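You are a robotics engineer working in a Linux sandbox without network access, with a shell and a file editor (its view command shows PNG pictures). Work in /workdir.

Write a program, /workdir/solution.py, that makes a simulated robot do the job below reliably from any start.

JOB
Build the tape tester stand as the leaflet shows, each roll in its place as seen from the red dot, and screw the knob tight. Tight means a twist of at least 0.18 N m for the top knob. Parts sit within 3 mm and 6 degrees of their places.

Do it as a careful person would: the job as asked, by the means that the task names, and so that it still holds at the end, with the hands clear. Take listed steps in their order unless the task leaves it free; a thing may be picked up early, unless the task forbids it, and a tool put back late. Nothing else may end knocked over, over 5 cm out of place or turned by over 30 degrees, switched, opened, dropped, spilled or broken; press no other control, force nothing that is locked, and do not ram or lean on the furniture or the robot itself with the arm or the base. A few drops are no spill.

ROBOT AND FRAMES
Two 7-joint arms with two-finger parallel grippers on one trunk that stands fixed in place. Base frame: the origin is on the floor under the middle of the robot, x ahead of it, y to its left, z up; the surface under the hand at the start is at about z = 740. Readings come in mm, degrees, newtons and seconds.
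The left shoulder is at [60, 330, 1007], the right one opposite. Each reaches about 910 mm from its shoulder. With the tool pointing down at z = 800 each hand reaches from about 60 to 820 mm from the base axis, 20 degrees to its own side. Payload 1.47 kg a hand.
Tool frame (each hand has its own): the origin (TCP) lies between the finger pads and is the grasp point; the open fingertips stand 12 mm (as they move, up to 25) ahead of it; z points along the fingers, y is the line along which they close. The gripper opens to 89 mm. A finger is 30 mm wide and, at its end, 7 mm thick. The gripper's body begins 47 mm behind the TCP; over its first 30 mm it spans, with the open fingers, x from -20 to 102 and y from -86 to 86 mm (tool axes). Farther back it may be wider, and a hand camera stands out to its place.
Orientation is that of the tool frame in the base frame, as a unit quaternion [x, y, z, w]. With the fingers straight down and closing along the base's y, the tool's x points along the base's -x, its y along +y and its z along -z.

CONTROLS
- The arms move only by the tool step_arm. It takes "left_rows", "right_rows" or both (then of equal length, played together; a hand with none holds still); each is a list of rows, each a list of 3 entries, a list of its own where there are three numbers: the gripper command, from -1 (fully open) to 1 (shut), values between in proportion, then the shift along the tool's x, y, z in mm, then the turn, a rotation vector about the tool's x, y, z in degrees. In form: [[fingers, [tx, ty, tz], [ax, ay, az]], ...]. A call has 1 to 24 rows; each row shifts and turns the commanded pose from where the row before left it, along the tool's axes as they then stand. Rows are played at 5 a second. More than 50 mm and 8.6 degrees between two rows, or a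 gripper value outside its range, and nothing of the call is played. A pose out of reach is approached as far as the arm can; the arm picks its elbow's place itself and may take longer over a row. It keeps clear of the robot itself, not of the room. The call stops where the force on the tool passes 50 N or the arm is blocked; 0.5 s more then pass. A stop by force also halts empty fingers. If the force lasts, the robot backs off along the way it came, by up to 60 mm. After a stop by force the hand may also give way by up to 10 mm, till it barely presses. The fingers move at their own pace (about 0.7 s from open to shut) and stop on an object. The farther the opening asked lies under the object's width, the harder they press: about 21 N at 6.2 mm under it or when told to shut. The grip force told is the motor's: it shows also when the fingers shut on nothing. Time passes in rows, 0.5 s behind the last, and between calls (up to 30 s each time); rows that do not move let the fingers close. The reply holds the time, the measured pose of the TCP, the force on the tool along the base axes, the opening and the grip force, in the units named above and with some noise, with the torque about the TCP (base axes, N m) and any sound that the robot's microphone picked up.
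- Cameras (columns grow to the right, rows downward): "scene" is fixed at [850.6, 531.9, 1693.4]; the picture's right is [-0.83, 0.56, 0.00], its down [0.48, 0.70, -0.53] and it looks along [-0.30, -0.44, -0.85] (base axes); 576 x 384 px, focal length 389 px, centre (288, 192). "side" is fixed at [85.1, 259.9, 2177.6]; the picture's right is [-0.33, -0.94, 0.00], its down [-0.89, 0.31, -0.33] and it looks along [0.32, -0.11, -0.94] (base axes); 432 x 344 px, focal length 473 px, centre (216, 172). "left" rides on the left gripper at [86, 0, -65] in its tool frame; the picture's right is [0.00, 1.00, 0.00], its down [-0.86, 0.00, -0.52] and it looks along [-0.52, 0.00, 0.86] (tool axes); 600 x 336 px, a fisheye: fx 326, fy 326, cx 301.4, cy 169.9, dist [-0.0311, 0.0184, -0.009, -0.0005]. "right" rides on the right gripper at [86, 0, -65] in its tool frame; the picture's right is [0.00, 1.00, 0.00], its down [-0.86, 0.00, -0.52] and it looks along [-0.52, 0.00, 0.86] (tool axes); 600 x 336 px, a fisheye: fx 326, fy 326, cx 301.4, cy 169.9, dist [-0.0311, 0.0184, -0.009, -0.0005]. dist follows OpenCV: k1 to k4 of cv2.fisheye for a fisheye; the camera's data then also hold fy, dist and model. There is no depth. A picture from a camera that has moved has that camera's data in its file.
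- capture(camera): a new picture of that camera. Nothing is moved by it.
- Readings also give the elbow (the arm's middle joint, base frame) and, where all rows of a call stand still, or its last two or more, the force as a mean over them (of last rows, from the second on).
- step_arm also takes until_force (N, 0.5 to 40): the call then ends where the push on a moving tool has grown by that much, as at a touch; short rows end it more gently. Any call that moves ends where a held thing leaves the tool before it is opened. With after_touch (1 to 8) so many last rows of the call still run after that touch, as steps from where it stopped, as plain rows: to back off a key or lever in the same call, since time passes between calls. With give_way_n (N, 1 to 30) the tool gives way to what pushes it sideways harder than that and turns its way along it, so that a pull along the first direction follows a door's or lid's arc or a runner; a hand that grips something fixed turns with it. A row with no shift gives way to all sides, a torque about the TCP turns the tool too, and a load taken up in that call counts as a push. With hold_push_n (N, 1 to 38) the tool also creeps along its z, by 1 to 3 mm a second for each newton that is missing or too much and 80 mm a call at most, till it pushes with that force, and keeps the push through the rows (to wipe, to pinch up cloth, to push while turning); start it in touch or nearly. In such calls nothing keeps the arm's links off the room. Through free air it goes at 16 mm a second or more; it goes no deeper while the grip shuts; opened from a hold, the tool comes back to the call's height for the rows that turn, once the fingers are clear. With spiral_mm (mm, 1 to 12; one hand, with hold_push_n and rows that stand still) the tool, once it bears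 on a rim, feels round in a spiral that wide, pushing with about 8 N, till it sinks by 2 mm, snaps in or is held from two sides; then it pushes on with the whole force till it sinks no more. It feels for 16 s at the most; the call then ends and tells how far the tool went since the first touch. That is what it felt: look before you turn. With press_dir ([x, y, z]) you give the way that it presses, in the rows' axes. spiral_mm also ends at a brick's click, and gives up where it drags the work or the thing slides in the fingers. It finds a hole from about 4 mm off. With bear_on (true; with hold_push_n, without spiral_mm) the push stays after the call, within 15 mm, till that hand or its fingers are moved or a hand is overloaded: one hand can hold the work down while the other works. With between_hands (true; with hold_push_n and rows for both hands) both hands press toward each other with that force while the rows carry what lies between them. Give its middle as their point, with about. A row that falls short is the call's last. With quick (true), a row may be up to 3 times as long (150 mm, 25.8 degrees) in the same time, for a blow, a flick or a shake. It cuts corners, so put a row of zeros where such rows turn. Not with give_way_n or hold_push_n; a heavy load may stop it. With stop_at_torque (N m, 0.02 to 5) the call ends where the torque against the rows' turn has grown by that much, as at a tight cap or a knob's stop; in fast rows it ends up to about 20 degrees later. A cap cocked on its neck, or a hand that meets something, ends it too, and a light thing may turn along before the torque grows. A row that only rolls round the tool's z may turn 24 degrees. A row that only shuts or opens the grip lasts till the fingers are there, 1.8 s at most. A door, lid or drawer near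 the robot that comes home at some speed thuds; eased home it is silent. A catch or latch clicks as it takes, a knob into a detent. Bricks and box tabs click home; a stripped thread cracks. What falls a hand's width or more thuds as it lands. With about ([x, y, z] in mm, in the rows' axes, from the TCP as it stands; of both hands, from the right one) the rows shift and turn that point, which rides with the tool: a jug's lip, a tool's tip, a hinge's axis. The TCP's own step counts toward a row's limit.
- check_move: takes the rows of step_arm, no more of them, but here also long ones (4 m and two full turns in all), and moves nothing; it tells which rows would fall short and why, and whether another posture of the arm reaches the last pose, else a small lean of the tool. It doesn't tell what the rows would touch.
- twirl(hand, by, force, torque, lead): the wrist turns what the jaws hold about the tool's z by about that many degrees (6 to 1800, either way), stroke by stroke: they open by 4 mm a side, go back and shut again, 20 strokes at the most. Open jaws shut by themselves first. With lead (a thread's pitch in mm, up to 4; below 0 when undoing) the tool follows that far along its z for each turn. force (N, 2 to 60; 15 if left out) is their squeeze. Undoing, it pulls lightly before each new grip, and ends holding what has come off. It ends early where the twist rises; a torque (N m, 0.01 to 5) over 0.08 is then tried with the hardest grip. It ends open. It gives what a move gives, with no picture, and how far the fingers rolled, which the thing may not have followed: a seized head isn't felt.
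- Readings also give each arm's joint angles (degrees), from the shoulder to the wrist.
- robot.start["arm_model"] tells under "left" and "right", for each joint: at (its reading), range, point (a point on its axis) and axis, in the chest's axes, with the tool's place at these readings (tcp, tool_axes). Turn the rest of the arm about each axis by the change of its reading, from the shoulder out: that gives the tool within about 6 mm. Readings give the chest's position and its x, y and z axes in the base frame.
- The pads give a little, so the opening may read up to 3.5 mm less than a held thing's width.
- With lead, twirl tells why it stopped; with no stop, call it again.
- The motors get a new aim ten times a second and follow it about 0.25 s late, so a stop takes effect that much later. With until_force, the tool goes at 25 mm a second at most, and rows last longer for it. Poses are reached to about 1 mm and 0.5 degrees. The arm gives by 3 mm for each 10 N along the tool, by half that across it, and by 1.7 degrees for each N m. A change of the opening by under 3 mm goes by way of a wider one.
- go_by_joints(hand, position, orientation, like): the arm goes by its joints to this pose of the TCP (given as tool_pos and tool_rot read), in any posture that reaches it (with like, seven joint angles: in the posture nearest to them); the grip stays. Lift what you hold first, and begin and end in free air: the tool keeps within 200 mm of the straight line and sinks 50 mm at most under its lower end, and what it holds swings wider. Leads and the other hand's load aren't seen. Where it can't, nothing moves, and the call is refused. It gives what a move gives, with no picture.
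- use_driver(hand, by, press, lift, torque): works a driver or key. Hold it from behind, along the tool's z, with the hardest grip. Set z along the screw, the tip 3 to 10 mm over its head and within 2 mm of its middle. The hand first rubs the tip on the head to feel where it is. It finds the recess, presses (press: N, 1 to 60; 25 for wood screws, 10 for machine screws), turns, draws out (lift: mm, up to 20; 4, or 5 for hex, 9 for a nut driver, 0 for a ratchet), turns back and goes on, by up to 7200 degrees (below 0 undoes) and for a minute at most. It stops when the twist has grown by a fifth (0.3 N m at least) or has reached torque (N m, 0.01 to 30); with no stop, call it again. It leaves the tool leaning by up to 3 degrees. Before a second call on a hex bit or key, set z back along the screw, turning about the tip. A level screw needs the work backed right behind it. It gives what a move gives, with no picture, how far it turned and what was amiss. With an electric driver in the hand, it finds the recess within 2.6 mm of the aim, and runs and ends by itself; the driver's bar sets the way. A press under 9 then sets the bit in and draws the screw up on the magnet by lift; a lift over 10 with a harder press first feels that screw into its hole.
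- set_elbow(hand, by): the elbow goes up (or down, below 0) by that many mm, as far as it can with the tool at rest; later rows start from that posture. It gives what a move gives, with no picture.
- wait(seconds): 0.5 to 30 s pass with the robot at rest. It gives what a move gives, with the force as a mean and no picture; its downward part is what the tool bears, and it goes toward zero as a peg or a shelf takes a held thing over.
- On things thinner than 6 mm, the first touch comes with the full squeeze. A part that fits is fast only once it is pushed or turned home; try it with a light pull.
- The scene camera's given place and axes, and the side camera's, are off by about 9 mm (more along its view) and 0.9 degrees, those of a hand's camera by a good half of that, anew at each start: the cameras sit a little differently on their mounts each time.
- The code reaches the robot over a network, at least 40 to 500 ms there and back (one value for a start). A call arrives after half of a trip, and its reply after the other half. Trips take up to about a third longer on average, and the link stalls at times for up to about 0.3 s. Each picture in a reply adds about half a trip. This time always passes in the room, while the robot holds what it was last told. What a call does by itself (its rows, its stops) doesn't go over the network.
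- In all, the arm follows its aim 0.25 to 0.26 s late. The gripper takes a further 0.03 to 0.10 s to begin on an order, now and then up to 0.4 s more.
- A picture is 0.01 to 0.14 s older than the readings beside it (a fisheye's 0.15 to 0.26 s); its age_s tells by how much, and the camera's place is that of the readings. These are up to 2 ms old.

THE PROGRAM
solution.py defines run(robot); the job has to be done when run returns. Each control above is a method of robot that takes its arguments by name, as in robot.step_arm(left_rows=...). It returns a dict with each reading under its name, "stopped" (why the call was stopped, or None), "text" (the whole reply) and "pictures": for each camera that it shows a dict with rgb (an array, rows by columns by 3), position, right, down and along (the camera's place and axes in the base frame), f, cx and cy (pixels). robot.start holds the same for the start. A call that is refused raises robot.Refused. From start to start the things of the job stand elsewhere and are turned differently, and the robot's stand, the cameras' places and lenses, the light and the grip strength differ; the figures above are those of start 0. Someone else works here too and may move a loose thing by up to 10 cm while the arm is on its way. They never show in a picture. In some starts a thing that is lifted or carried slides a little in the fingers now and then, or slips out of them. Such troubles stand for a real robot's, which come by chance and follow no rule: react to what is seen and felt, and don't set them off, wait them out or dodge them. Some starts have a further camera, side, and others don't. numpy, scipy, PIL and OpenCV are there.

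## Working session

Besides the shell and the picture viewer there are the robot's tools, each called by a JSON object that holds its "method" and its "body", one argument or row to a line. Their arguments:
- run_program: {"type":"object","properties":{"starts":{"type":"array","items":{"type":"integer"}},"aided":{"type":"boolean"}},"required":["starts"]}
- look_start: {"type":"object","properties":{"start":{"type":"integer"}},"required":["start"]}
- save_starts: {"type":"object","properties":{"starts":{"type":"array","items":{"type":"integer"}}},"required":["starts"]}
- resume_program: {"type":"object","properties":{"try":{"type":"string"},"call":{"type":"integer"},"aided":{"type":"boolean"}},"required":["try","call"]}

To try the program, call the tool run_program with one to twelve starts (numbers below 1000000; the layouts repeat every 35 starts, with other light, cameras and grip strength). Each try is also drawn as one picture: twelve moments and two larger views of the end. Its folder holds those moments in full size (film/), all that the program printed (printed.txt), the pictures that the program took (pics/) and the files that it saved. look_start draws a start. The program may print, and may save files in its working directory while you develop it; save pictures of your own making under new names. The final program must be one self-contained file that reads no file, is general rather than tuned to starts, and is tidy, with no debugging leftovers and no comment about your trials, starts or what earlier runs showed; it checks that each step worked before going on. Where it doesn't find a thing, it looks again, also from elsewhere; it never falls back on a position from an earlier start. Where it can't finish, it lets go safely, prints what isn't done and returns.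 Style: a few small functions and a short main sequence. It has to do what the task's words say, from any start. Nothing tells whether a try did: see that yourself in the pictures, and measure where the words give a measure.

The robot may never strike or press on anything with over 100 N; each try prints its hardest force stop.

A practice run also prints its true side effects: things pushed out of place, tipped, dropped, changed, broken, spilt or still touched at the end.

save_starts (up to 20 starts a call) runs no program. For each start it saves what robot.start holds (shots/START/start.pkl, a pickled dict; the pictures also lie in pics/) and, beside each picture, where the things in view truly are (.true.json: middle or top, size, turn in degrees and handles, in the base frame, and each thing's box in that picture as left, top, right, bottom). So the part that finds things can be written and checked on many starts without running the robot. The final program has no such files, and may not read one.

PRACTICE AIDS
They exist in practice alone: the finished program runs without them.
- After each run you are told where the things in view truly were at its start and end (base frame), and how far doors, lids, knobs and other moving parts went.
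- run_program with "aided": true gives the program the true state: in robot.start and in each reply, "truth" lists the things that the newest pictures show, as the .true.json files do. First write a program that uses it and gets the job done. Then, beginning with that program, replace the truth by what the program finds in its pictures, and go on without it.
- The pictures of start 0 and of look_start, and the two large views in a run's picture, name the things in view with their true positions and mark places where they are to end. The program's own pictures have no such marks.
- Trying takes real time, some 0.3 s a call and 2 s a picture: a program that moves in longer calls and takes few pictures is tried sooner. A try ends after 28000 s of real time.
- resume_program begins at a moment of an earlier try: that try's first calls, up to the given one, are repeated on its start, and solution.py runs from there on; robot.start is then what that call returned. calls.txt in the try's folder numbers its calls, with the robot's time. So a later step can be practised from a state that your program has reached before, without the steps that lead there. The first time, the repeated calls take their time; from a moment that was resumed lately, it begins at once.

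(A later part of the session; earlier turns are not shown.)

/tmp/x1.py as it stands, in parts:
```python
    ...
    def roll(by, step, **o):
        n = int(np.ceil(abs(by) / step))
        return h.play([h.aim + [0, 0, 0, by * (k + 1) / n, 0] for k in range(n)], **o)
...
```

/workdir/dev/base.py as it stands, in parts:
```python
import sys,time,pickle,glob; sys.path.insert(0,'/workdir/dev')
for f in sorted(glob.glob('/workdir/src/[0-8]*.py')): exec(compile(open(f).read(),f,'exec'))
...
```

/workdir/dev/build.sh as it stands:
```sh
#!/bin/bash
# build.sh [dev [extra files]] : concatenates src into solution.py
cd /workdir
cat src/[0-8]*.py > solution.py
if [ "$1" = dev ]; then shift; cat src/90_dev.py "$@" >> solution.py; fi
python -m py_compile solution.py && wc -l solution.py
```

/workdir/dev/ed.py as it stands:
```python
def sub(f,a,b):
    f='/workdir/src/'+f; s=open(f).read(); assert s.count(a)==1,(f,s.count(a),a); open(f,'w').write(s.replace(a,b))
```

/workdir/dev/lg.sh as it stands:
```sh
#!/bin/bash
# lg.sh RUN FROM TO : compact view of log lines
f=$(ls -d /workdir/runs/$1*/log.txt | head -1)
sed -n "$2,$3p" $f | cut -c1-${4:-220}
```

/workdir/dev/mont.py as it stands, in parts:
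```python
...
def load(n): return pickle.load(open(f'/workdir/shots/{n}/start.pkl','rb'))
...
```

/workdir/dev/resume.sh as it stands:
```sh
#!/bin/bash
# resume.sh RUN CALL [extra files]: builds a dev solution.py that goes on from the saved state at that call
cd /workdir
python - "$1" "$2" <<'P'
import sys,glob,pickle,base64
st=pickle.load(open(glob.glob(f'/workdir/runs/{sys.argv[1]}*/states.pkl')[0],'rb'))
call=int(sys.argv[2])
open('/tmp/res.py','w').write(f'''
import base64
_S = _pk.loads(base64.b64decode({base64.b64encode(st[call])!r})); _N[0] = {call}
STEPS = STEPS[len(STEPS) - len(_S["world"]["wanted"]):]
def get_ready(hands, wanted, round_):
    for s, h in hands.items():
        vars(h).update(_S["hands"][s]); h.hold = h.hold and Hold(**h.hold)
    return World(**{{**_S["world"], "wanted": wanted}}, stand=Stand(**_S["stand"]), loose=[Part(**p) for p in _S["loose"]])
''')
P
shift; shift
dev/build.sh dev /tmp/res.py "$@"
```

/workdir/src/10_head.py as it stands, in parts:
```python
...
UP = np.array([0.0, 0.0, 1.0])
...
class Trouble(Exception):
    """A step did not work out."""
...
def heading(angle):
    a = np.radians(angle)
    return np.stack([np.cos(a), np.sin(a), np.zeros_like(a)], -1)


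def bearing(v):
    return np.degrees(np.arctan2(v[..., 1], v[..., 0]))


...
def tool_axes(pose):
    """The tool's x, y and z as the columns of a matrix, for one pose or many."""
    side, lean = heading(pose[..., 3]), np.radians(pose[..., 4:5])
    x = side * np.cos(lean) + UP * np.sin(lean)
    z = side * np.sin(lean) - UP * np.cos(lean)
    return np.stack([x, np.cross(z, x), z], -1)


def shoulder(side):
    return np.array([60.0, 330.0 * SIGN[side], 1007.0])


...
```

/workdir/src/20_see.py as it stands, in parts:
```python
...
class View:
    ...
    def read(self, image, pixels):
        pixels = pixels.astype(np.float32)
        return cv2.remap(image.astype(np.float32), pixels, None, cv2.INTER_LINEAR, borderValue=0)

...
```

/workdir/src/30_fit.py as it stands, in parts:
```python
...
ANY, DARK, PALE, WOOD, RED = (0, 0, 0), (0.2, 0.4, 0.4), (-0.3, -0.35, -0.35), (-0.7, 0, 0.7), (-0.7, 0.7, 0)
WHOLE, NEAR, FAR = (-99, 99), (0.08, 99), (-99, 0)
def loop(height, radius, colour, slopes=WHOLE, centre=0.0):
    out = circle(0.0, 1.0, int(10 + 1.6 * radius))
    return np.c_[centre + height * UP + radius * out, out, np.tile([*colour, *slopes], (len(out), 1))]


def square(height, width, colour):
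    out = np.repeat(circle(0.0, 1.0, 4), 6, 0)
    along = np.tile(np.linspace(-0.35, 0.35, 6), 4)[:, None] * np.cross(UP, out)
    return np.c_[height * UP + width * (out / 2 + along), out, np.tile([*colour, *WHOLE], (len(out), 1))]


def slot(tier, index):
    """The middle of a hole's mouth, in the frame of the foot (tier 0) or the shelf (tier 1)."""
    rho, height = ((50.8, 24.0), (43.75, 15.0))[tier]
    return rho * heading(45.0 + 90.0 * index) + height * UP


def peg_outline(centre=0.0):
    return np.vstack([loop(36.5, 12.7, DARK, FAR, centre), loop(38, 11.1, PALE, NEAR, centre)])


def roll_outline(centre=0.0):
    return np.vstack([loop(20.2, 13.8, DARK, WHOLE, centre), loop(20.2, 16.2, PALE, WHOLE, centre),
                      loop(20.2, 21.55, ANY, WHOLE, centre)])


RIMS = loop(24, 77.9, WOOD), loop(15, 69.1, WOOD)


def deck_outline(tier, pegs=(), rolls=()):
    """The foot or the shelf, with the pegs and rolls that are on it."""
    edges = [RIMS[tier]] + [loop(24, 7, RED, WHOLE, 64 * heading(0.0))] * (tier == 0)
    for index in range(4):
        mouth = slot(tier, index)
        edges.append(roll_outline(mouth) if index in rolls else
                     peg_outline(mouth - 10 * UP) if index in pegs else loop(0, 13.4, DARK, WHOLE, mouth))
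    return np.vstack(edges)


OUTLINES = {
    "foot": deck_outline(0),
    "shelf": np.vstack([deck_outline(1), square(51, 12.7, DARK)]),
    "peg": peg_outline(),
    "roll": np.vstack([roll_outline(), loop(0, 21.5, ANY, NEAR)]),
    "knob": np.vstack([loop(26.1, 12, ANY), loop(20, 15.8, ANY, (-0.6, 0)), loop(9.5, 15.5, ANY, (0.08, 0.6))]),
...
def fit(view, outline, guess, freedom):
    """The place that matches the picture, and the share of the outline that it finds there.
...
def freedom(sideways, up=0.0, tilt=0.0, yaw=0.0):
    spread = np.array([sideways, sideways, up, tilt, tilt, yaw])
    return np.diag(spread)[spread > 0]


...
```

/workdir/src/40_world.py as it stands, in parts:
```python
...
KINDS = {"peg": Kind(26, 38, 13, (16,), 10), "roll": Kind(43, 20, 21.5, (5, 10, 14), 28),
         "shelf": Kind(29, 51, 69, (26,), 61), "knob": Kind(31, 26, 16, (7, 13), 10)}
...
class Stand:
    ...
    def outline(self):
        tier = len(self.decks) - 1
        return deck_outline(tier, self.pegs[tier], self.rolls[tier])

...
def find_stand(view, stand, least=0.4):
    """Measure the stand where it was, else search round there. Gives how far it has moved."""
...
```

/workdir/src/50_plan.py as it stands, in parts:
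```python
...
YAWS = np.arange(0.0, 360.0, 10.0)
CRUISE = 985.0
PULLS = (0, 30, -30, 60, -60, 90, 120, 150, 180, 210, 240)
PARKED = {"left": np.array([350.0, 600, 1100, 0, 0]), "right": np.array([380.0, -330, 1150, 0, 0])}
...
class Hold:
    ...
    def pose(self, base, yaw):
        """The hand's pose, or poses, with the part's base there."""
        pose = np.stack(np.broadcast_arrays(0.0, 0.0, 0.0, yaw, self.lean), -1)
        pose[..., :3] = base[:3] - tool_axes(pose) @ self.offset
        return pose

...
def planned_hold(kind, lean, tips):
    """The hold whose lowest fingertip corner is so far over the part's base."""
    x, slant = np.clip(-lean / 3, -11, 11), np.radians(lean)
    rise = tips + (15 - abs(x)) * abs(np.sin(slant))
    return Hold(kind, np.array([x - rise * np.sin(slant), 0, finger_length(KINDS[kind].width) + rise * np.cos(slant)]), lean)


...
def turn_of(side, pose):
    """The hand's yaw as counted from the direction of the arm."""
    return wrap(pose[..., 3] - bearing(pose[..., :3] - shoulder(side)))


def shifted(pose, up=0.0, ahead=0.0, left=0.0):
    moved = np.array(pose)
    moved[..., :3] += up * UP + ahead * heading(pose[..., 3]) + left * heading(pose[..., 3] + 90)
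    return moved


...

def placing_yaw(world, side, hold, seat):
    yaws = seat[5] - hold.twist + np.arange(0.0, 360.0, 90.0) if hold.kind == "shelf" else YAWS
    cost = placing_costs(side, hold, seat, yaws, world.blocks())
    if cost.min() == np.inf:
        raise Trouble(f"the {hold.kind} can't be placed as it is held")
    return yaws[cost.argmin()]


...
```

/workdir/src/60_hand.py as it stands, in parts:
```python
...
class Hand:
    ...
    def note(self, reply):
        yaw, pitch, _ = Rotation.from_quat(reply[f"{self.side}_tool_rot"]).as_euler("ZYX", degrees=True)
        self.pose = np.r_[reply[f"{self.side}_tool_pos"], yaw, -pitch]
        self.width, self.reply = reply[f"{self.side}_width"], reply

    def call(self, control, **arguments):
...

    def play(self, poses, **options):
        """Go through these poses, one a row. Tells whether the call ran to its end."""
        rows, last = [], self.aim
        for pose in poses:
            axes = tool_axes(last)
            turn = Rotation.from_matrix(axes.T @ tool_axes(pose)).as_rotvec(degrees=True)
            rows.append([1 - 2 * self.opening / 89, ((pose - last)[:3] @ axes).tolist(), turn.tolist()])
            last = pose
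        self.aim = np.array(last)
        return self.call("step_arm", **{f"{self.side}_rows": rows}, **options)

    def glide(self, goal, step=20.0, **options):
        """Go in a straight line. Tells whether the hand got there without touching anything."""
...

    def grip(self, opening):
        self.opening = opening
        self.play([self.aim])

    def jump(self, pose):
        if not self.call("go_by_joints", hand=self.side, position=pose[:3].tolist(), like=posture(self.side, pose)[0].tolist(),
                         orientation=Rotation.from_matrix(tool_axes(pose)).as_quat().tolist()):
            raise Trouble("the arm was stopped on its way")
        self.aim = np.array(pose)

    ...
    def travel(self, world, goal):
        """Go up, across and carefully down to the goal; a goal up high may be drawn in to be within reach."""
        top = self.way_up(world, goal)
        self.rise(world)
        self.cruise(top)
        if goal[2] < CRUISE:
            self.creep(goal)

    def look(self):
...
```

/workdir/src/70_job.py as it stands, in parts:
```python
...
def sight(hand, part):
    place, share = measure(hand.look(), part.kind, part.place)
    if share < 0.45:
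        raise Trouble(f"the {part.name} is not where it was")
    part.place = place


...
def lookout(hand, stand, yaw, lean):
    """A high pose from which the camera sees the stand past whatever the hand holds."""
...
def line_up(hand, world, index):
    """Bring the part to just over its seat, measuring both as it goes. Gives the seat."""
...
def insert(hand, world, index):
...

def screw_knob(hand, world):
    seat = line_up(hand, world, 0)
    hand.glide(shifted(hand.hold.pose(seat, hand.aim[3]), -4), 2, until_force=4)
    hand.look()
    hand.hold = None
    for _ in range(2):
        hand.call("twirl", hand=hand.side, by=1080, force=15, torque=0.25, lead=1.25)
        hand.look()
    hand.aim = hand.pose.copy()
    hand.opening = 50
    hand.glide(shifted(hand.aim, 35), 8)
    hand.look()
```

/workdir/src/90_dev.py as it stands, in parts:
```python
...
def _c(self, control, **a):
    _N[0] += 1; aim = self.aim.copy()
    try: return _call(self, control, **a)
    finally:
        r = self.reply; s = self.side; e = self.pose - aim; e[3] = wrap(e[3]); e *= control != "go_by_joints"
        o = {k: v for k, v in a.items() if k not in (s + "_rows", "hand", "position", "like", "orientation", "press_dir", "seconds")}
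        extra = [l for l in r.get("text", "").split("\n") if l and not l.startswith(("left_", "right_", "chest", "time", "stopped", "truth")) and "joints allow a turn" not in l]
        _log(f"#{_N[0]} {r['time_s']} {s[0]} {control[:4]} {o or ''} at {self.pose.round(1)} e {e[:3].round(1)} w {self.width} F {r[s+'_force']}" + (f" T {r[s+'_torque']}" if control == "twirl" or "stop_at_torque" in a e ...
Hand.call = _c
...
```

View /workdir/start0/pics/000_scene.png

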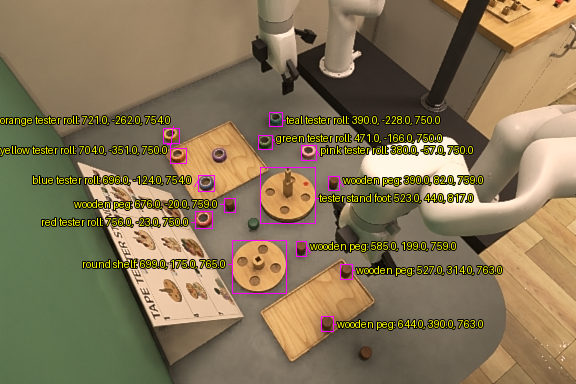

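```bash
cd /workdir && cat > /tmp/e1.py <<'EOF'
import sys; sys.path.insert(0,'/workdir/dev')
from ed import sub
sub('30_fit.py','''def roll_outline(centre=0.0):
    return np.vstack([loop(20.2, 13.8, DARK, WHOLE, centre), loop(20.2, 16.2, PALE, WHOLE, centre),
                      loop(20.2, 21.55, ANY, WHOLE, centre)])


RIMS = loop(24, 77.9, WOOD), loop(15, 69.1, WOOD)


def deck_outline(tier, pegs=(), rolls=()):
    """The foot or the shelf, with the pegs and rolls that are on it."""
    edges = [RIMS[tier]] + [loop(24, 7, RED, WHOLE, 64 * heading(0.0))] * (tier == 0)
    for index in range(4):
        mouth = slot(tier, index)
        edges.append(roll_outline(mouth) if index in rolls else
                     peg_outline(mouth - 10 * UP) if index in pegs else loop(0, 13.4, DARK, WHOLE, mouth))
    return np.vstack(edges)
''','''RIMS = loop(24, 77.9, WOOD), loop(15, 69.1, WOOD)
RED_DOT = loop(24, 7, RED, WHOLE, 64 * heading(0.0))
BOSS = np.vstack([loop(51, 14.6, ANY), square(51, 12.7, DARK)])


def deck_outline(tier, pegs=()):
    """The foot or the shelf, with the pegs that are on it."""
    edges = [RIMS[tier], (RED_DOT, BOSS)[tier]]
    for index in range(4):
        mouth = slot(tier, index)
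        edges.append(peg_outline(mouth - 10 * UP) if index in pegs else loop(0, 13.4, DARK, WHOLE, mouth))
    return np.vstack(edges)
''')
sub('30_fit.py','''    "shelf": np.vstack([deck_outline(1), square(51, 12.7, DARK)]),''','''    "shelf": deck_outline(1),''')
sub('30_fit.py','''    "roll": np.vstack([roll_outline(), loop(0, 21.5, ANY, NEAR)]),''','''    "roll": np.vstack([loop(20.2, 13.8, DARK), loop(20.2, 16.2, PALE), loop(20.2, 21.55, ANY), loop(0, 21.5, ANY, NEAR)]),''')
sub('40_world.py','deck_outline(tier, self.pegs[tier], self.rolls[tier])','deck_outline(tier, self.pegs[tier])')
sub('60_hand.py','''    def grip(self, opening):''','''    def roll(self, by, step, **options):
        """Turn about the upright fingers. Tells whether the turn ran to its end."""
        turns = np.linspace(0, by, int(np.ceil(abs(by) / step)) + 1)[1:]
        return self.play([self.aim + [0, 0, 0, turn, 0] for turn in turns], **options)

    def grip(self, opening):''')
sub('60_hand.py','''        self.width, self.reply = reply[f"{self.side}_width"], reply''','''        self.width, self.squeeze = reply[f"{self.side}_width"], reply[f"{self.side}_grasp_force"]
        self.force, self.reply = reply[f"{self.side}_force"], reply''')
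s=open('/workdir/src/70_job.py').read()
s=s[:s.index('def screw_knob')]+'''def start_thread(hand, world):
    """Set the knob on the stud and turn it under a light push till a light pull does not lift it. Gives its seat."""
    for _ in range(3):
        seat = line_up(hand, world, 0)
        if hand.hold.lean:
            raise Trouble("the knob sits askew in the fingers")
        hand.jump(hand.aim)
        hand.glide(hand.hold.pose(seat, hand.aim[3]), 1.5, until_force=2)
        hand.roll(-STROKE / 2 - turn_of(hand.side, hand.aim), 7, hold_push_n=5, stop_at_torque=0.2)
        hand.play([shifted(hand.aim, up) for up in (1, 2, 3, 3, 3, 3)])
        if hand.force[2] < -2:
            return seat
        hand.play([shifted(hand.aim, up) for up in (5, 10, 20)])
        hand.jump(hand.aim)
    raise Trouble("the knob does not take the thread")


def regrip(hand, home):
    hand.grip(KINDS["knob"].width + 13)
    hand.roll(turn_of(hand.side, home) - turn_of(hand.side, hand.aim), 24 if hand.aim[4] == 0 else 8)
    hand.jump(home)
    hand.grip(0)


def twist(hand, home, by, step, torque):
    """One stroke, pressing down so that the stand stays put. Tells whether the twist rose to that torque."""
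    regrip(hand, home)
    return not hand.roll(-by, step, hold_push_n=hand.squeeze * (0.2 if step > 2 else 0.32), stop_at_torque=torque)


def screw_knob(hand, world):
    seat = start_thread(hand, world)
    hand.hold = None
    home = planned_hold("knob", 0.0, 6).pose(seat, bearing(seat[:3] - shoulder(hand.side)) + STROKE / 2)
    for _ in range(14):
        if twist(hand, home, STROKE, 15, 0.15) and twist(hand, home, 48, 2, 0.24):
            twist(hand, home, 24, 2, 0.32)
            break
    else:
        raise Trouble("the knob does not get tight")
    hand.grip(KINDS["knob"].width + 13)
    hand.jump(home)
    place, share = fit(hand.look(), OUTLINES["knob"], seat, freedom(1, 2))
    hand.glide(shifted(hand.aim, 35), 8)
    fit(hand.look(), OUTLINES["knob"], seat, freedom(1, 2))
'''
open('/workdir/src/70_job.py','w').write(s)
sub('50_plan.py','CRUISE = 985.0\n','CRUISE, STROKE = 985.0, 300.0\n')
EOF
python /tmp/e1.py && grep -h "grasp_force" -r runs/00[3-8]*/printed.txt | head; grep -o "grasp_force[^,]*" runs/00[5-7]*/calls.txt | sort | uniq -c | sort -rn | head -5; head -c 600 runs/007_start0/calls.txt; sed -n 1,40p runs/014_start1/log.txt | cut -c1-200 | head -30
```

```text
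left_grasp_force: 0.0
right_grasp_force: 0.0
left_grasp_force: 0.0
right_grasp_force: 0.1
1 3.4 s go_by_joints
2 6.5 s go_by_joints
3 7.7 s step_arm
4 9.6 s step_arm
5 10.8 s step_arm
6 11.9 s wait
7 11.9 s capture
8 13.2 s step_arm
9 14.2 s step_arm
10 15.6 s step_arm
11 16.6 s step_arm
12 18.4 s step_arm
13 19.5 s wait
14 19.5 s capture
15 21.6 s step_arm
16 24.3 s step_arm
17 26.2 s step_arm
18 27.3 s wait
19 27.4 s capture
20 28.4 s step_arm
21 30.8 s step_arm
22 31.9 s wait
23 31.9 s capture
24 33.5 s step_arm
25 34.5 s step_arm
26 35.6 s wait
27 35.6 s capture
28 37.6 s step_arm
29 39.2 s step_arm
30 42.8 s step_arm
31 44.0 s step_arm
32 45.1 s wait
33 45.1 s capture
34 46.2 #1 1281.2 l twir {'by': 1080, 'force': 15, 'torque': 0.08, 'lead': 1.25} at [500.5 100.5 922.5  -0.3  -0.3] e [ 0.2  0.5 -2.7] w 0.2 F [0.5, -0.6, -0.2] T [0.01, -0.02, -0.01] the grip shut on nothing
X twirl 1281.2 [500.5 100.5 922.5  -0.3  -0.3] 0.2 [0.5, -0.6, -0.2] [0.01, -0.02, -0.01] the grip shut on nothing ['heard: thud', 'fingers rolled: 150.0', 'strokes: 2']
#2 1282.4 l wait  at [500.5 100.5 922.5  -0.3  -0.3] e [0. 0. 0.] w 0.2 F [0.8, -1.0, -0.5]  
#4 1284.7 l twir {'by': 1080, 'force': 15, 'torque': 0.08, 'lead': 1.25} at [500.5 100.5 922.5  -0.3  -0.3] e [0. 0. 0.] w 0.2 F [-0.4, -0.1, 0.3] T [-0.01, 0.0, -0.01] the jaws are shut, and hold not
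X twirl 1284.7 [500.5 100.5 922.5  -0.3  -0.3] 0.2 [-0.4, -0.1, 0.3] [-0.01, 0.0, -0.01] the jaws are shut, and hold nothing ['fingers rolled: 0.0', 'strokes: 0']
#5 1285.8 l wait  at [500.5 100.5 922.5  -0.3  -0.3] e [0. 0. 0.] w 0.2 F [0.7, 0.4, 0.3]  
#7 1288.2 l twir {'by': 1080, 'force': 15, 'torque': 0.08, 'lead': 1.25} at [500.5 100.5 922.5  -0.3  -0.3] e [0. 0. 0.] w 0.2 F [-0.3, -0.5, -0.7] T [0.0, -0.01, -0.02] the jaws are shut, and hold no
X twirl 1288.2 [500.5 100.5 922.5  -0.3  -0.3] 0.2 [-0.3, -0.5, -0.7] [0.0, -0.01, -0.02] the jaws are shut, and hold nothing ['fingers rolled: 0.0', 'strokes: 0']
#8 1289.3 l wait  at [500.5 100.5 922.5  -0.3  -0.3] e [0. 0. 0.] w 0.2 F [0.2, 0.2, -0.1]  
#10 1291.6 l twir {'by': 1080, 'force': 15, 'torque': 0.08, 'lead': 1.25} at [500.5 100.5 922.5  -0.3  -0.3] e [0. 0. 0.] w 0.2 F [-0.8, 0.0, -0.2] T [0.02, 0.01, -0.02] the jaws are shut, and hold no
X twirl 1291.6 [500.5 100.5 922.5  -0.3  -0.3] 0.2 [-0.8, 0.0, -0.2] [0.02, 0.01, -0.02] the jaws are shut, and hold nothing ['fingers rolled: 0.0', 'strokes: 0']
#11 1292.8 l wait  at [500.5 100.5 922.5  -0.3  -0.3] e [0. 0. 0.] w 0.2 F [0.0, 0.3, -0.4]  
#13 1294.4 l step  at [500.3 100.4 922.9  72.8  -0.5] e [-0.2 -0.1  0.4] w 43.7 F [0.5, -0.7, 0.4]  
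X back 1294.4 [500.3 100.4 922.9  72.8  -0.5] 43.7 [0.5, -0.7, 0.4] [0.01, 0.0, -0.03] None []
#14 1295.5 l wait  at [500.4 100.4 923.   72.5  -0.5] e [-0.1 -0.1  0.5] w 43.7 F [0.5, 0.7, 0.2]  
#15 1296.6 l wait  at [500.4 100.4 923.   72.5  -0.5] e [-0.1 -0.1  0.5] w 43.7 F [0.4, 0.3, -0.3]  
#16 1297.8 l wait  at [500.4 100.4 923.   72.5  -0.5] e [-0.1 -0.1  0.5] w 43.7 F [-0.9, -0.3, -0.1]  
#17 1298.9 l wait  at [500.4 100.4 923.   72.5  -0.5] e [-0.1 -0.1  0.5] w 43.7 F [0.0, -0.2, -0.5]  
X   Tw [0.02, -0.02, -0.03, 0.01] -0.005 [0.0, -0.2, -0.5]
#18 1300.1 l step  at [500.4 100.4 923.   72.5  -0.5] e [-0.1 -0.1  0.5] w 0.0 F [0.6, -1.0, 0.0]  
X shut 1300.1 [500.4 100.4 923.   72.5  -0.5] 0.0 [0.6, -1.0, 0.0] [0.03, -0.01, -0.01] None []
#19 1301.4 l step  at [500.4 100.4 923.   72.5  -0.5] e [-0.1 -0.1  0.5] w 50.4 F [-0.3, 0.1, 0.1]  
X open 1301.4 [500.4 100.4 923.   72.5  -0.5] 50.4 [-0.3, 0.1, 0.1] [0.0, 0.01, 0.0] None []
#20 1302.5 l wait  at [500.4 100.4 923.   72.5  -0.5] e [-0.1 -0.1  0.5] w 50.4 F [1.1, -1.3, -0.6]  
#22 1304.9 l step  at [ 500.7  100.3 1002.7   72.5   -0.5] e [ 0.2 -0.2  0.2] w 50.4 F [1.2, -0.1, 0.1]  
X up 1304.9 [ 500.7  100.3 1002.7   72.5   -0.5] 50.4 [1.2, -0.1, 0.1] [0.03, 0.01, 0.03] None []
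#23 1307.7 l go_b  at [498.6 100.8 999.4 -27.5  -0.1] e [-0.  0. -0.] w 50.4 F [-0.1, 0.0, 0.0]  
#24 1308.8 l wait  at [498.6 100.7 999.5 -27.5  -0.1] e [ 0.6 -0.3 -0.5] w 50.4 F [-0.2, -0.4, 0.1]  
#26 1310.9 l go_b  at [445.3 128.5 984.4 -27.7  30.1] e [-0.  0. -0.] w 50.4 F [0.0, 0.1, 0.5]  
#27 1312.0 l wait  at [445.7 128.5 984.9 -27.7  30.1] e [ 0.9 -0.3 -0.1] w 50.4 F [0.5, -0.5, -0.5]  
```

```bash
cd /workdir && cat > /tmp/e2.py <<'EOF'
import sys; sys.path.insert(0,'/workdir/dev')
from ed import sub
sub('60_hand.py','''        turns = np.linspace(0, by, int(np.ceil(abs(by) / step)) + 1)[1:]
        return self.play([self.aim + [0, 0, 0, turn, 0] for turn in turns], **options)
''','''        count = int(max(np.ceil(abs(by) / step), 1))
        self.aim = self.aim + [0, 0, 0, by, 0]
        return self.send([([0, 0, 0], [0, 0, -by / count])] * count, **options)
''')
sub('60_hand.py','''    def play(self, poses, **options):
        """Go through these poses, one a row. Tells whether the call ran to its end."""
        rows, last = [], self.aim
        for pose in poses:
            axes = tool_axes(last)
            turn = Rotation.from_matrix(axes.T @ tool_axes(pose)).as_rotvec(degrees=True)
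            rows.append([1 - 2 * self.opening / 89, ((pose - last)[:3] @ axes).tolist(), turn.tolist()])
            last = pose
        self.aim = np.array(last)
        return self.call("step_arm", **{f"{self.side}_rows": rows}, **options)
''','''    def send(self, moves, **options):
        rows = [[1 - 2 * self.opening / 89, *np.array(move, float).tolist()] for move in moves]
        return self.call("step_arm", **{f"{self.side}_rows": rows}, **options)

    def play(self, poses, **options):
        """Go through these poses, one a row. Tells whether the call ran to its end."""
        moves = []
        for pose in poses:
            axes = tool_axes(self.aim)
            turn = Rotation.from_matrix(axes.T @ tool_axes(pose)).as_rotvec(degrees=True)
            moves.append(((pose - self.aim)[:3] @ axes, turn))
            self.aim = np.array(pose)
        return self.send(moves, **options)
''')
sub('50_plan.py','''def placing_yaw(world, side, hold, seat):
''','''def placing_yaw(world, side, hold, seat):
    if hold.kind == "knob":
        return bearing(seat[:3] - shoulder(side)) + STROKE / 2
''')
s=open('/workdir/src/70_job.py').read()
s=s[:s.index('def start_thread')]+'''def start_thread(hand, world):
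    """Set the knob on the stud and turn it under a light push, till a light pull does not lift it. Gives its seat."""
    for _ in range(3):
        seat = line_up(hand, world, 0)
        if hand.hold.lean:
            raise Trouble("the knob sits askew in the fingers")
        hand.glide(hand.hold.pose(seat, hand.aim[3]), 1.5, until_force=2)
        hand.roll(-STROKE, 13, hold_push_n=5, stop_at_torque=0.2)
        hand.play([shifted(hand.aim, up) for up in (1, 2, 3, 3, 3, 3)])
        if hand.force[2] < -2:
            return seat
        hand.play([shifted(hand.aim, up) for up in (5, 10, 20)])
        hand.jump(hand.aim)
    raise Trouble("the knob does not take the thread")


def wind_back(hand, home):
    hand.grip(KINDS["knob"].width + 13)
    hand.roll(turn_of(hand.side, home) - turn_of(hand.side, hand.aim), 23)
    hand.jump(home)


def twist(hand, home, by, step, push, torque):
    """One stroke, pressing with that part of the squeeze so that the stand stays put. Tells whether the torque was reached."""
    hand.grip(0)
    reached = not hand.roll(-by, step, hold_push_n=push * hand.squeeze, stop_at_torque=torque)
    wind_back(hand, home)
    return reached


def screw_knob(hand, world):
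    seat = start_thread(hand, world)
    hand.hold = None
    home = planned_hold("knob", 0.0, 6).pose(seat, bearing(seat[:3] - shoulder(hand.side)) + STROKE / 2)
    wind_back(hand, home)
    for _ in range(14):
        fit(hand.look(), OUTLINES["knob"], seat + [0, 0, 3, 0, 0, 0], freedom(1, 3))
        if twist(hand, home, STROKE, 15, 0.2, 0.15) and twist(hand, home, 48, 2, 0.32, 0.24):
            twist(hand, home, 24, 2, 0.32, 0.32)
            break
    else:
        raise Trouble("the knob does not get tight")
    place, share = fit(hand.look(), OUTLINES["knob"], seat, freedom(1, 2))
    hand.glide(shifted(hand.aim, 35), 8)
    fit(hand.look(), OUTLINES["knob"], seat, freedom(1, 2))
    hand.travel(world, lookout(hand, world.stand, bearing(seat[:3] - shoulder(hand.side)), 25))
    find_stand(hand.look(), world.stand)
'''
open('/workdir/src/70_job.py','w').write(s)
sub('90_dev.py','''w {self.width} F''','''w {self.width}/{self.squeeze} F''')
EOF
python /tmp/e2.py && python - <<'EOF'
import pickle
st=pickle.load(open('/workdir/runs/011_start1/states.pkl','rb'))
print([(k,pickle.loads(v)['step']) for k,v in st.items()])
EOF
```

```text
[(439, ('peg', 3)), (467, ('orange', 0)), (496, ('teal', 1)), (525, ('purple', 2)), (551, ('pink', 3)), (578, ('knob', 0)), (591, ('knob', 0)), (623, ('knob', 0)), (655, ('knob', 0)), (688, ('knob', 0))]
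```

```bash
cd /workdir && dev/resume.sh 011 578
```

```text
1231 solution.py
```

{"method": "resume_program", "body": {
  "try": "011",
  "call": 578
}}

```text
refused: try: one of 008_start2, 008_start6, 008_start1, 008_start12, 009_start1, 010_start1, 011_start1, 012_start1, 013_start1, 014_start1, 015_start1, 016_start1
```

{"method": "resume_program", "body": {
  "try": "011_start1",
  "call": 578
}}

```text
start 1: the program ran to its end; ended at 1141 s after 61 calls; force stops 0; side effects: stand knob is still touched; picture: runs/017_start1/film.png
truly, at the start (base frame, mm): tester stand foot middle [504.0, 101.0, 817.0], turned 10.0 degrees; wooden peg middle [395.0, 281.0, 759.0], turned 174.0 degrees; red tester roll middle [346.0, -186.0, 750.0], turned 29.0 degrees; wooden peg middle [661.0, 432.0, 763.0], turned -124.0 degrees; yellow tester roll middle [759.0, 99.0, 750.0], turned 108.0 degrees; wooden peg middle [592.0, 311.0, 759.0], turned 43.0 degrees; green tester roll middle [555.0, 237.0, 750.0], turned -157.0 degrees; wooden peg middle [891.0, 440.0, 759.0], turned -72.0 degrees; blue tester roll middle [839.0, -145.0, 750.0], turned -59.0 degrees; round shelf middle [695.0, 229.0, 765.0], turned -91.0 degrees; wooden peg middle [459.0, 379.0, 759.0], turned -172.0 degrees; pink tester roll middle [624.0, -52.0, 754.0], turned -16.0 degrees; wooden peg middle [595.0, 543.0, 759.0], turned 20.0 degrees; orange tester roll middle [533.0, -304.0, 750.0], turned -110.0 degrees; wooden peg middle [696.0, 120.0, 759.0], turned 98.0 degrees; teal tester roll middle [560.0, -61.0, 754.0], turned -90.0 degrees
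truly, at the end (base frame, mm): tester stand foot middle [420.0, -39.0, 818.0], turned 130.0 degrees; wooden peg middle [470.0, -43.0, 773.0], turned 26.0 degrees; red tester roll middle [470.0, -43.0, 774.0], turned 161.0 degrees; wooden peg middle [370.0, -35.0, 773.0], turned -162.0 degrees; yellow tester roll middle [424.0, 10.0, 774.0], turned 8.0 degrees; wooden peg middle [417.0, -83.0, 858.0], turned 57.0 degrees; green tester roll middle [371.0, -34.0, 774.0], turned -67.0 degrees; wooden peg middle [463.0, -42.0, 858.0], turned 109.0 degrees; blue tester roll middle [415.0, -91.0, 774.0], turned 52.0 degrees; round shelf middle [420.0, -39.0, 860.0], turned -48.0 degrees; wooden peg middle [423.0, 5.0, 858.0], turned -148.0 degrees; pink tester roll middle [463.0, -42.0, 859.0], turned 76.0 degrees; wooden peg middle [416.0, -90.0, 773.0], turned 80.0 degrees; orange tester roll middle [422.0, 6.0, 859.0], turned 40.0 degrees; wooden peg middle [424.0, 11.0, 773.0], turned 18.0 degrees; teal tester roll middle [375.0, -37.0, 859.0], turned -48.0 degrees
trouble: the stand is not in sight
trouble: the hand met something on its way
trouble: the hand met something on its way
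trouble: the hand met something on its way
trouble: the hand met something on its way
trouble: the hand met something on its way
trouble: the hand met something on its way
Not done: knob
```

```bash
cd /workdir && dev/lg.sh 017 1 75 190
```

```text
STEP knob 0 round 0 call 578
#579 1027.5 r step  at [474.2  65.9 984.9  59.7  12. ] e [ 0.2 -0.4 -0.1] w 52.7/0.1 F [-0.4, 0.7, -0.2]  
#580 1029.6 r go_b  at [ 427.2 -131.7 1066.9   36.6    6.3] e [-0. -0.  0.] w 52.7/0.1 F [0.0, 0.3, -0.4]  
#581 1031.0 r go_b  at [ 379.9 -330.3 1150.3    0.3    0.3] e [-0. -0.  0.] w 52.7/0.0 F [0.8, -0.4, 0.0]  
#582 1032.0 l step  at [ 350.3  599.3 1100.1    0.    -0. ] e [ 0.3 -0.7  0.1] w 48.9/0.0 F [0.7, 0.4, 0.3]  
#583 1034.4 l go_b  at [ 499.   331.3 1042.4  -19.2   -0. ] e [ 0. -0. -0.] w 48.4/0.0 F [0.2, -0.1, 0.9]  
#584 1036.3 l go_b  at [648.9  62.3 984.8 -20.2  -0.1] e [ 0. -0. -0.] w 48.9/0.1 F [-0.7, -0.1, -0.4]  
#585 1044.5 l step {'until_force': 4} at [677.4  48.5 815.8 -20.2  -0. ] e [ 0.8 -0.6 -0.8] w 48.3/0.1 F [0.3, -0.4, -0.6]  
#586 1045.6 l wait  at [677.4  48.7 815.7 -20.2  -0. ] e [ 0.8 -0.4 -0.9] w 48.3/0.1 F [-0.2, 0.3, -0.3]  
   fit v0 sight [676.4  49.5 740.    0.    0.   43.4] d [-0.21  0.48  0.    0.    0.    0.  ] q 0.51
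#588 1046.7 l step {'until_force': 4} at [676.8  49.5 810.4 -20.2  -0. ] e [ 0.4 -0.  -1.2] w 48.3/0.0 F [0.7, 0.2, -1.0]  
#589 1049.1 l step {'until_force': 4} at [677.3  49.6 770.9 -20.2  -0. ] e [ 0.9  0.1 -0.7] w 48.3/0.2 F [0.8, 0.3, -0.4]  
#590 1050.2 l wait  at [677.3  49.5 771.2 -20.2  -0. ] e [ 0.9 -0.  -0.4] w 48.3/0.0 F [-0.3, -0.1, -0.2]  
   fit v1 sight [676.7  49.3 740.    0.    0.   43.4] d [ 0.3  -0.26  0.    0.    0.    0.  ] q 0.68
#592 1052.0 l step  at [677.2  49.5 771.  -20.2  -0. ] e [ 0.8 -0.  -0.6] w 32.0/25.3 F [0.1, -0.3, -0.5]  
#593 1053.6 l step  at [677.3  49.2 816.5 -20.1   0.1] e [ 0.9 -0.3 -0.1] w 32.0/25.0 F [0.7, -0.5, 0.6]  
#594 1056.2 l step  at [650.2  62.2 983.7 -20.1  -0. ] e [ 1.1  0.2 -1.3] w 32.0/24.1 F [0.7, -0.2, -0.3]  
#595 1058.2 l go_b  at [598.2  75.4 984.7  27.4   0.2] e [-0.  0. -0.] w 32.0/25.3 F [0.3, 0.4, 0.3]  
#596 1059.9 l go_b  at [548.1  89.1 985.4  75.4  -0. ] e [-0.  0.  0.] w 32.0/24.6 F [0.2, 0.5, 0.7]  
#597 1061.7 l go_b  at [498.4 102.7 985.3 122.4  -0.1] e [-0.  0.  0.] w 32.0/24.6 F [0.3, 0.5, 0.2]  
#598 1062.8 l wait  at [498.7 102.6 985.3 122.3  -0.1] e [0.1 0.2 0.3] w 32.0/25.0 F [-1.2, 0.1, -0.5]  
   fit v2 check_hold [ 498.9  102.3  954.4    0.3    0.2 -174.3] d [-0.11  0.19  0.34  0.3   0.19  0.  ] q 0.91
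   fit v2 check_hold [ 498.3  103.3  955.1    1.2    0.7 -174.3] d [-0.71  1.13  0.98  1.18  0.74  0.  ] q 0.93
   fit v2 find_stand [498.8 100.5 833.7   0.    0.  279.9] d [-0.56 -0.75  0.    0.    0.   -1.02] q 0.58
#600 1064.0 l go_b  at [498.4 101.2 985.1 122.3  -0.1] e [-0. -0.  0.] w 32.0/24.6 F [0.7, -1.0, 0.2]  
#601 1066.8 l step {'until_force': 4} at [498.7 101.1 932.8 122.3  -0. ] e [0.1 0.4 0.2] w 32.0/25.1 F [-0.2, -0.2, -1.5]  
#602 1067.9 l wait  at [498.6 101.2 932.9 122.3  -0.1] e [-0.   0.5  0.3] w 32.0/24.7 F [-1.0, 0.4, -0.3]  
   fit v3 check_hold [ 498.7  101.   902.1    0.4    0.2 -174.3] d [-0.08  0.06  0.08  0.39  0.24  0.  ] q 0.89
   fit v3 check_hold [ 498.1  102.   902.8    1.2    0.7 -174.3] d [-0.67  1.04  0.74  1.17  0.74  0.  ] q 0.88
   fit v3 line_up [498.6 100.9 833.7   0.    0.  279.9] d [-0.15  0.41  0.    0.    0.    0.02] q 0.43
#604 1069.3 l step {'until_force': 4} at [498.6 101.  930.3 122.3  -0. ] e [-0.1  0.4 -0.2] w 32.0/24.9 F [0.4, 0.3, 0.3]  
#605 1071.4 l step {'until_force': 2} at [498.4 101.3 921.9 122.3  -0. ] e [-0.3  0.7  6.4] w 32.0/25.1 F [-0.8, 2.1, 0.5] TOUCH 
#606 1076.8 l step {'hold_push_n': 5, 'stop_at_torque': 0.2} at [ 498.3  101.1  921.1 -177.4   -0.1] e [-0.1 -0.2 -0.8] w 32.0/24.9 F [-1.5, 2.4, 4.4] T [0.01, 0.05, 0.0]  
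#607 1078.6 l step  at [ 498.3  101.2  921.2 -177.4   -0.1] e [-0.1 -0.1 -3.7] w 32.0/25.0 F [0.6, 0.6, 0.7]  
#608 1080.0 l step  at [ 498.5  100.1  941.9 -177.4    0. ] e [ 0.1 -1.2 -3. ] w 32.0/24.6 F [-0.3, -0.6, -8.5]  
#609 1081.1 l go_b  at [ 498.6  101.4  944.8 -177.8    0. ] e [ 0.  0. -0.] w 32.0/24.5 F [0.1, -0.7, -8.6]  
#610 1082.5 l step  at [ 498.   101.4  984.5 -177.8    0.1] e [-0.4  0.1 -0.5] w 32.0/25.3 F [0.3, -0.1, -8.5]  
#611 1084.5 l go_b  at [ 498.6  101.6  985.1 -117.7    0.1] e [0. 0. 0.] w 32.0/24.8 F [0.1, -0.6, -8.7]  
#612 1086.4 l go_b  at [497.6 101.5 984.1 -57.7  -0.1] e [-0.  0. -0.] w 32.0/24.7 F [-0.3, -0.4, -8.5]  
#613 1088.4 l go_b  at [498.2 101.9 984.9   2.2  -0.2] e [-0.  0. -0.] w 32.0/25.3 F [-0.6, 0.6, -8.0]  
#614 1090.4 l go_b  at [498.6 101.9 984.7  62.2   0.2] e [ 0.  0. -0.] w 32.0/24.9 F [-0.2, 0.0, -7.7]  
#615 1092.5 l go_b  at [498.3 101.4 985.  122.5   0.1] e [ 0. -0.  0.] w 32.0/25.2 F [0.1, -0.8, -7.9]  
#616 1093.6 l wait  at [497.8 101.9 984.7 122.4   0.1] e [-0.2  0.3 -0.3] w 32.0/25.1 F [-0.5, -0.2, -7.4]  
   fit v4 check_hold [ 497.9  101.9  954.2    0.5    0.3 -174.2] d [0.01 0.18 0.23 0.51 0.32 0.  ] q 0.89
   fit v4 check_hold [ 497.3  102.9  954.8    1.4    0.9 -174.2] d [-0.58  1.13  0.84  1.38  0.87  0.  ] q 0.86
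   fit v4 find_stand [496.3 101.4 833.7   0.    0.  277.8] d [-2.51  0.89  0.    0.    0.   -2.07] q 0.08
   fit v4 find_stand [492.5 110.3 833.7   0.    0.  279.9] d [-0.3   0.82  0.    0.    0.    0.  ] q 0.39
   fit v4 find_stand [492.4 110.3 833.7   0.    0.  234.1] d [-0.05  0.    0.    0.    0.   -5.78] q 0.24
   fit v4 find_stand [492.5 110.3 833.7   0.    0.  254.9] d [-0.02 -0.01  0.    0.    0.    5.07] q 0.24
   fit v4 find_stand [492.4 110.3 833.7   0.    0.  265. ] d [-0.03  0.01  0.    0.    0.    5.18] q 0.22
   fit v4 find_stand [492.4 110.3 833.7   0.    0.  276.7] d [-0.07 -0.03  0.    0.    0.    6.85] q 0.20
   fit v4 find_stand [492.4 110.2 833.7   0.    0.  282.3] d [-0.05 -0.04  0.    0.    0.    2.46] q 0.21
   fit v4 find_stand [492.4 110.2 833.7   0.    0.  285.7] d [-0.03 -0.03  0.    0.    0.   -4.16] q 0.22
   fit v4 find_stand [492.5 110.3 833.7   0.    0.  296.9] d [ 0.05 -0.    0.    0.    0.   -2.95] q 0.23
   fit v4 find_stand [492.5 110.3 833.7   0.    0.  302.9] d [-0.01 -0.01  0.    0.    0.   -6.98] q 0.22
   fit v4 find_stand [492.3 110.2 833.7   0.    0.  324.3] d [-0.14 -0.05  0.    0.    0.    4.45] q 0.23
TROUBLE the stand is not in sight
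STEP knob 0 round 1 call 617
#618 1097.5 l go_b  at [472.   54.3 984.8  64.6  -0. ] e [-0. -0. -0.] w 32.0/25.2 F [1.0, -0.1, -7.3]  
#619 1099.4 l go_b  at [446.1   7.4 984.2   7.2  -0.1] e [-0. -0. -0.] w 32.0/25.4 F [0.4, 0.2, -7.9]  
#620 1101.2 l go_b  at [420.2 -39.  984.  -49.9  -0.1] e [-0. -0. -0.] w 32.0/25.1 F [0.4, -0.6, -7.4]  
#621 1104.8 l step {'until_force': 4} at [419.8 -40.  921.2 -49.7  -0. ] e [ -0.3  -0.  120.7] w 32.0/24.6 F [-0.1, 0.0, -6.3] TOUCH 
TROUBLE the hand met something on its way
STEP knob 0 round 2 call 621
#622 1106.3 l step  at [419.5 -39.3 985.1 -49.7  -0.1] e [-0.3  0.7  0.1] w 32.0/24.5 F [-0.5, 0.0, -8.4]  
#623 1107.2 l go_b  at [419.6 -39.4 985.4 -49.7  -0.1] e [-0.  0.  0.] w 32.0/24.7 F [-0.6, 0.3, -8.1]  
#624 1110.8 l step {'until_force': 4} at [420.2 -40.3 921.2 -49.7  -0. ] e [  0.1  -0.3 120.7] w 32.0/25.1 F [-0.3, 0.3, -5.6] TOUCH 
TROUBLE the hand met something on its way
STEP knob 0 round 3 call 624
#625 1112.3 l step  at [420.3 -40.3 983.7 -49.7  -0.1] e [ 0.1  0.  -1.3] w 32.0/25.2 F [0.4, 0.6, -9.0]  
#626 1113.2 l go_b  at [420.4 -40.1 984.6 -49.7  -0.1] e [ 0.  0. -0.] w 32.0/24.9 F [-0.3, -0.2, -7.9]  
#627 1116.8 l step {'until_force': 4} at [419.7 -39.7 921.  -49.8  -0. ] e [ -0.4   0.3 120.5] w 32.0/25.1 F [0.2, -0.1, -6.1] TOUCH 
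TROUBLE the hand met something on its way
STEP knob 0 round 4 call 627
#628 1118.2 l step  at [419.2 -39.8 985.4 -49.8  -0.1] e [-0.5 -0.1  0.4] w 32.0/24.7 F [-1.1, 1.1, -8.3]  
```

```bash
cd /workdir && cat > /tmp/e3.py <<'EOF'
import sys; sys.path.insert(0,'/workdir/dev')
from ed import sub
sub('70_job.py','''        hand.play([shifted(hand.aim, up) for up in (1, 2, 3, 3, 3, 3)])
        if hand.force[2] < -2:
            return seat
        hand.play([shifted(hand.aim, up) for up in (5, 10, 20)])
        hand.jump(hand.aim)
''','''        hand.play([shifted(hand.aim, 3)])
        if not hand.play([shifted(hand.aim, up) for up in np.arange(0.7, 16, 0.7)], until_force=4):
            return seat
        hand.jump(hand.pose * [1, 1, 1, 1, 0])
''')
sub('70_job.py','''    if share < 0.45:
        raise Trouble(f"the {part.name} is not where it was")''','''    if share < (0.45 if part.kind == "peg" else 0.33):
        raise Trouble(f"the {part.name} is not where it was")''')
sub('60_hand.py','''        self.force, self.reply = reply[f"{self.side}_force"], reply''','''        self.reply = reply''')
EOF
python /tmp/e3.py; dev/resume.sh 011 578
```

```text
1230 solution.py
```

{"method": "resume_program", "body": {
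  "try": "011_start1",
  "call": 578
}}

```text
start 1: the program ran to its end; ended at 1202 s after 105 calls; force stops 0; side effects: none; picture: runs/018_start1/film.png
truly, at the start (base frame, mm): tester stand foot middle [504.0, 101.0, 817.0], turned 10.0 degrees; wooden peg middle [395.0, 281.0, 759.0], turned 174.0 degrees; red tester roll middle [346.0, -186.0, 750.0], turned 29.0 degrees; wooden peg middle [661.0, 432.0, 763.0], turned -124.0 degrees; yellow tester roll middle [759.0, 99.0, 750.0], turned 108.0 degrees; wooden peg middle [592.0, 311.0, 759.0], turned 43.0 degrees; green tester roll middle [555.0, 237.0, 750.0], turned -157.0 degrees; wooden peg middle [891.0, 440.0, 759.0], turned -72.0 degrees; blue tester roll middle [839.0, -145.0, 750.0], turned -59.0 degrees; round shelf middle [695.0, 229.0, 765.0], turned -91.0 degrees; wooden peg middle [459.0, 379.0, 759.0], turned -172.0 degrees; pink tester roll middle [624.0, -52.0, 754.0], turned -16.0 degrees; wooden peg middle [595.0, 543.0, 759.0], turned 20.0 degrees; orange tester roll middle [533.0, -304.0, 750.0], turned -110.0 degrees; wooden peg middle [696.0, 120.0, 759.0], turned 98.0 degrees; teal tester roll middle [560.0, -61.0, 754.0], turned -90.0 degrees
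truly, at the end (base frame, mm): tester stand foot middle [499.0, 101.0, 817.0], turned 9.0 degrees; wooden peg middle [469.0, 60.0, 773.0], turned -96.0 degrees; red tester roll middle [469.0, 61.0, 774.0], turned 39.0 degrees; wooden peg middle [529.0, 142.0, 773.0], turned 76.0 degrees; yellow tester roll middle [539.0, 72.0, 774.0], turned -114.0 degrees; wooden peg middle [463.0, 126.0, 858.0], turned -65.0 degrees; green tester roll middle [529.0, 140.0, 774.0], turned 172.0 degrees; wooden peg middle [474.0, 65.0, 858.0], turned -12.0 degrees; blue tester roll middle [458.0, 132.0, 774.0], turned -70.0 degrees; round shelf middle [499.0, 101.0, 859.0], turned -170.0 degrees; wooden peg middle [535.0, 75.0, 858.0], turned 91.0 degrees; pink tester roll middle [474.0, 66.0, 859.0], turned -46.0 degrees; wooden peg middle [458.0, 131.0, 773.0], turned -42.0 degrees; orange tester roll middle [536.0, 75.0, 859.0], turned -81.0 degrees; wooden peg middle [540.0, 71.0, 773.0], turned -103.0 degrees; teal tester roll middle [524.0, 138.0, 859.0], turned -170.0 degrees
The stand is built and the knob is tight.
```

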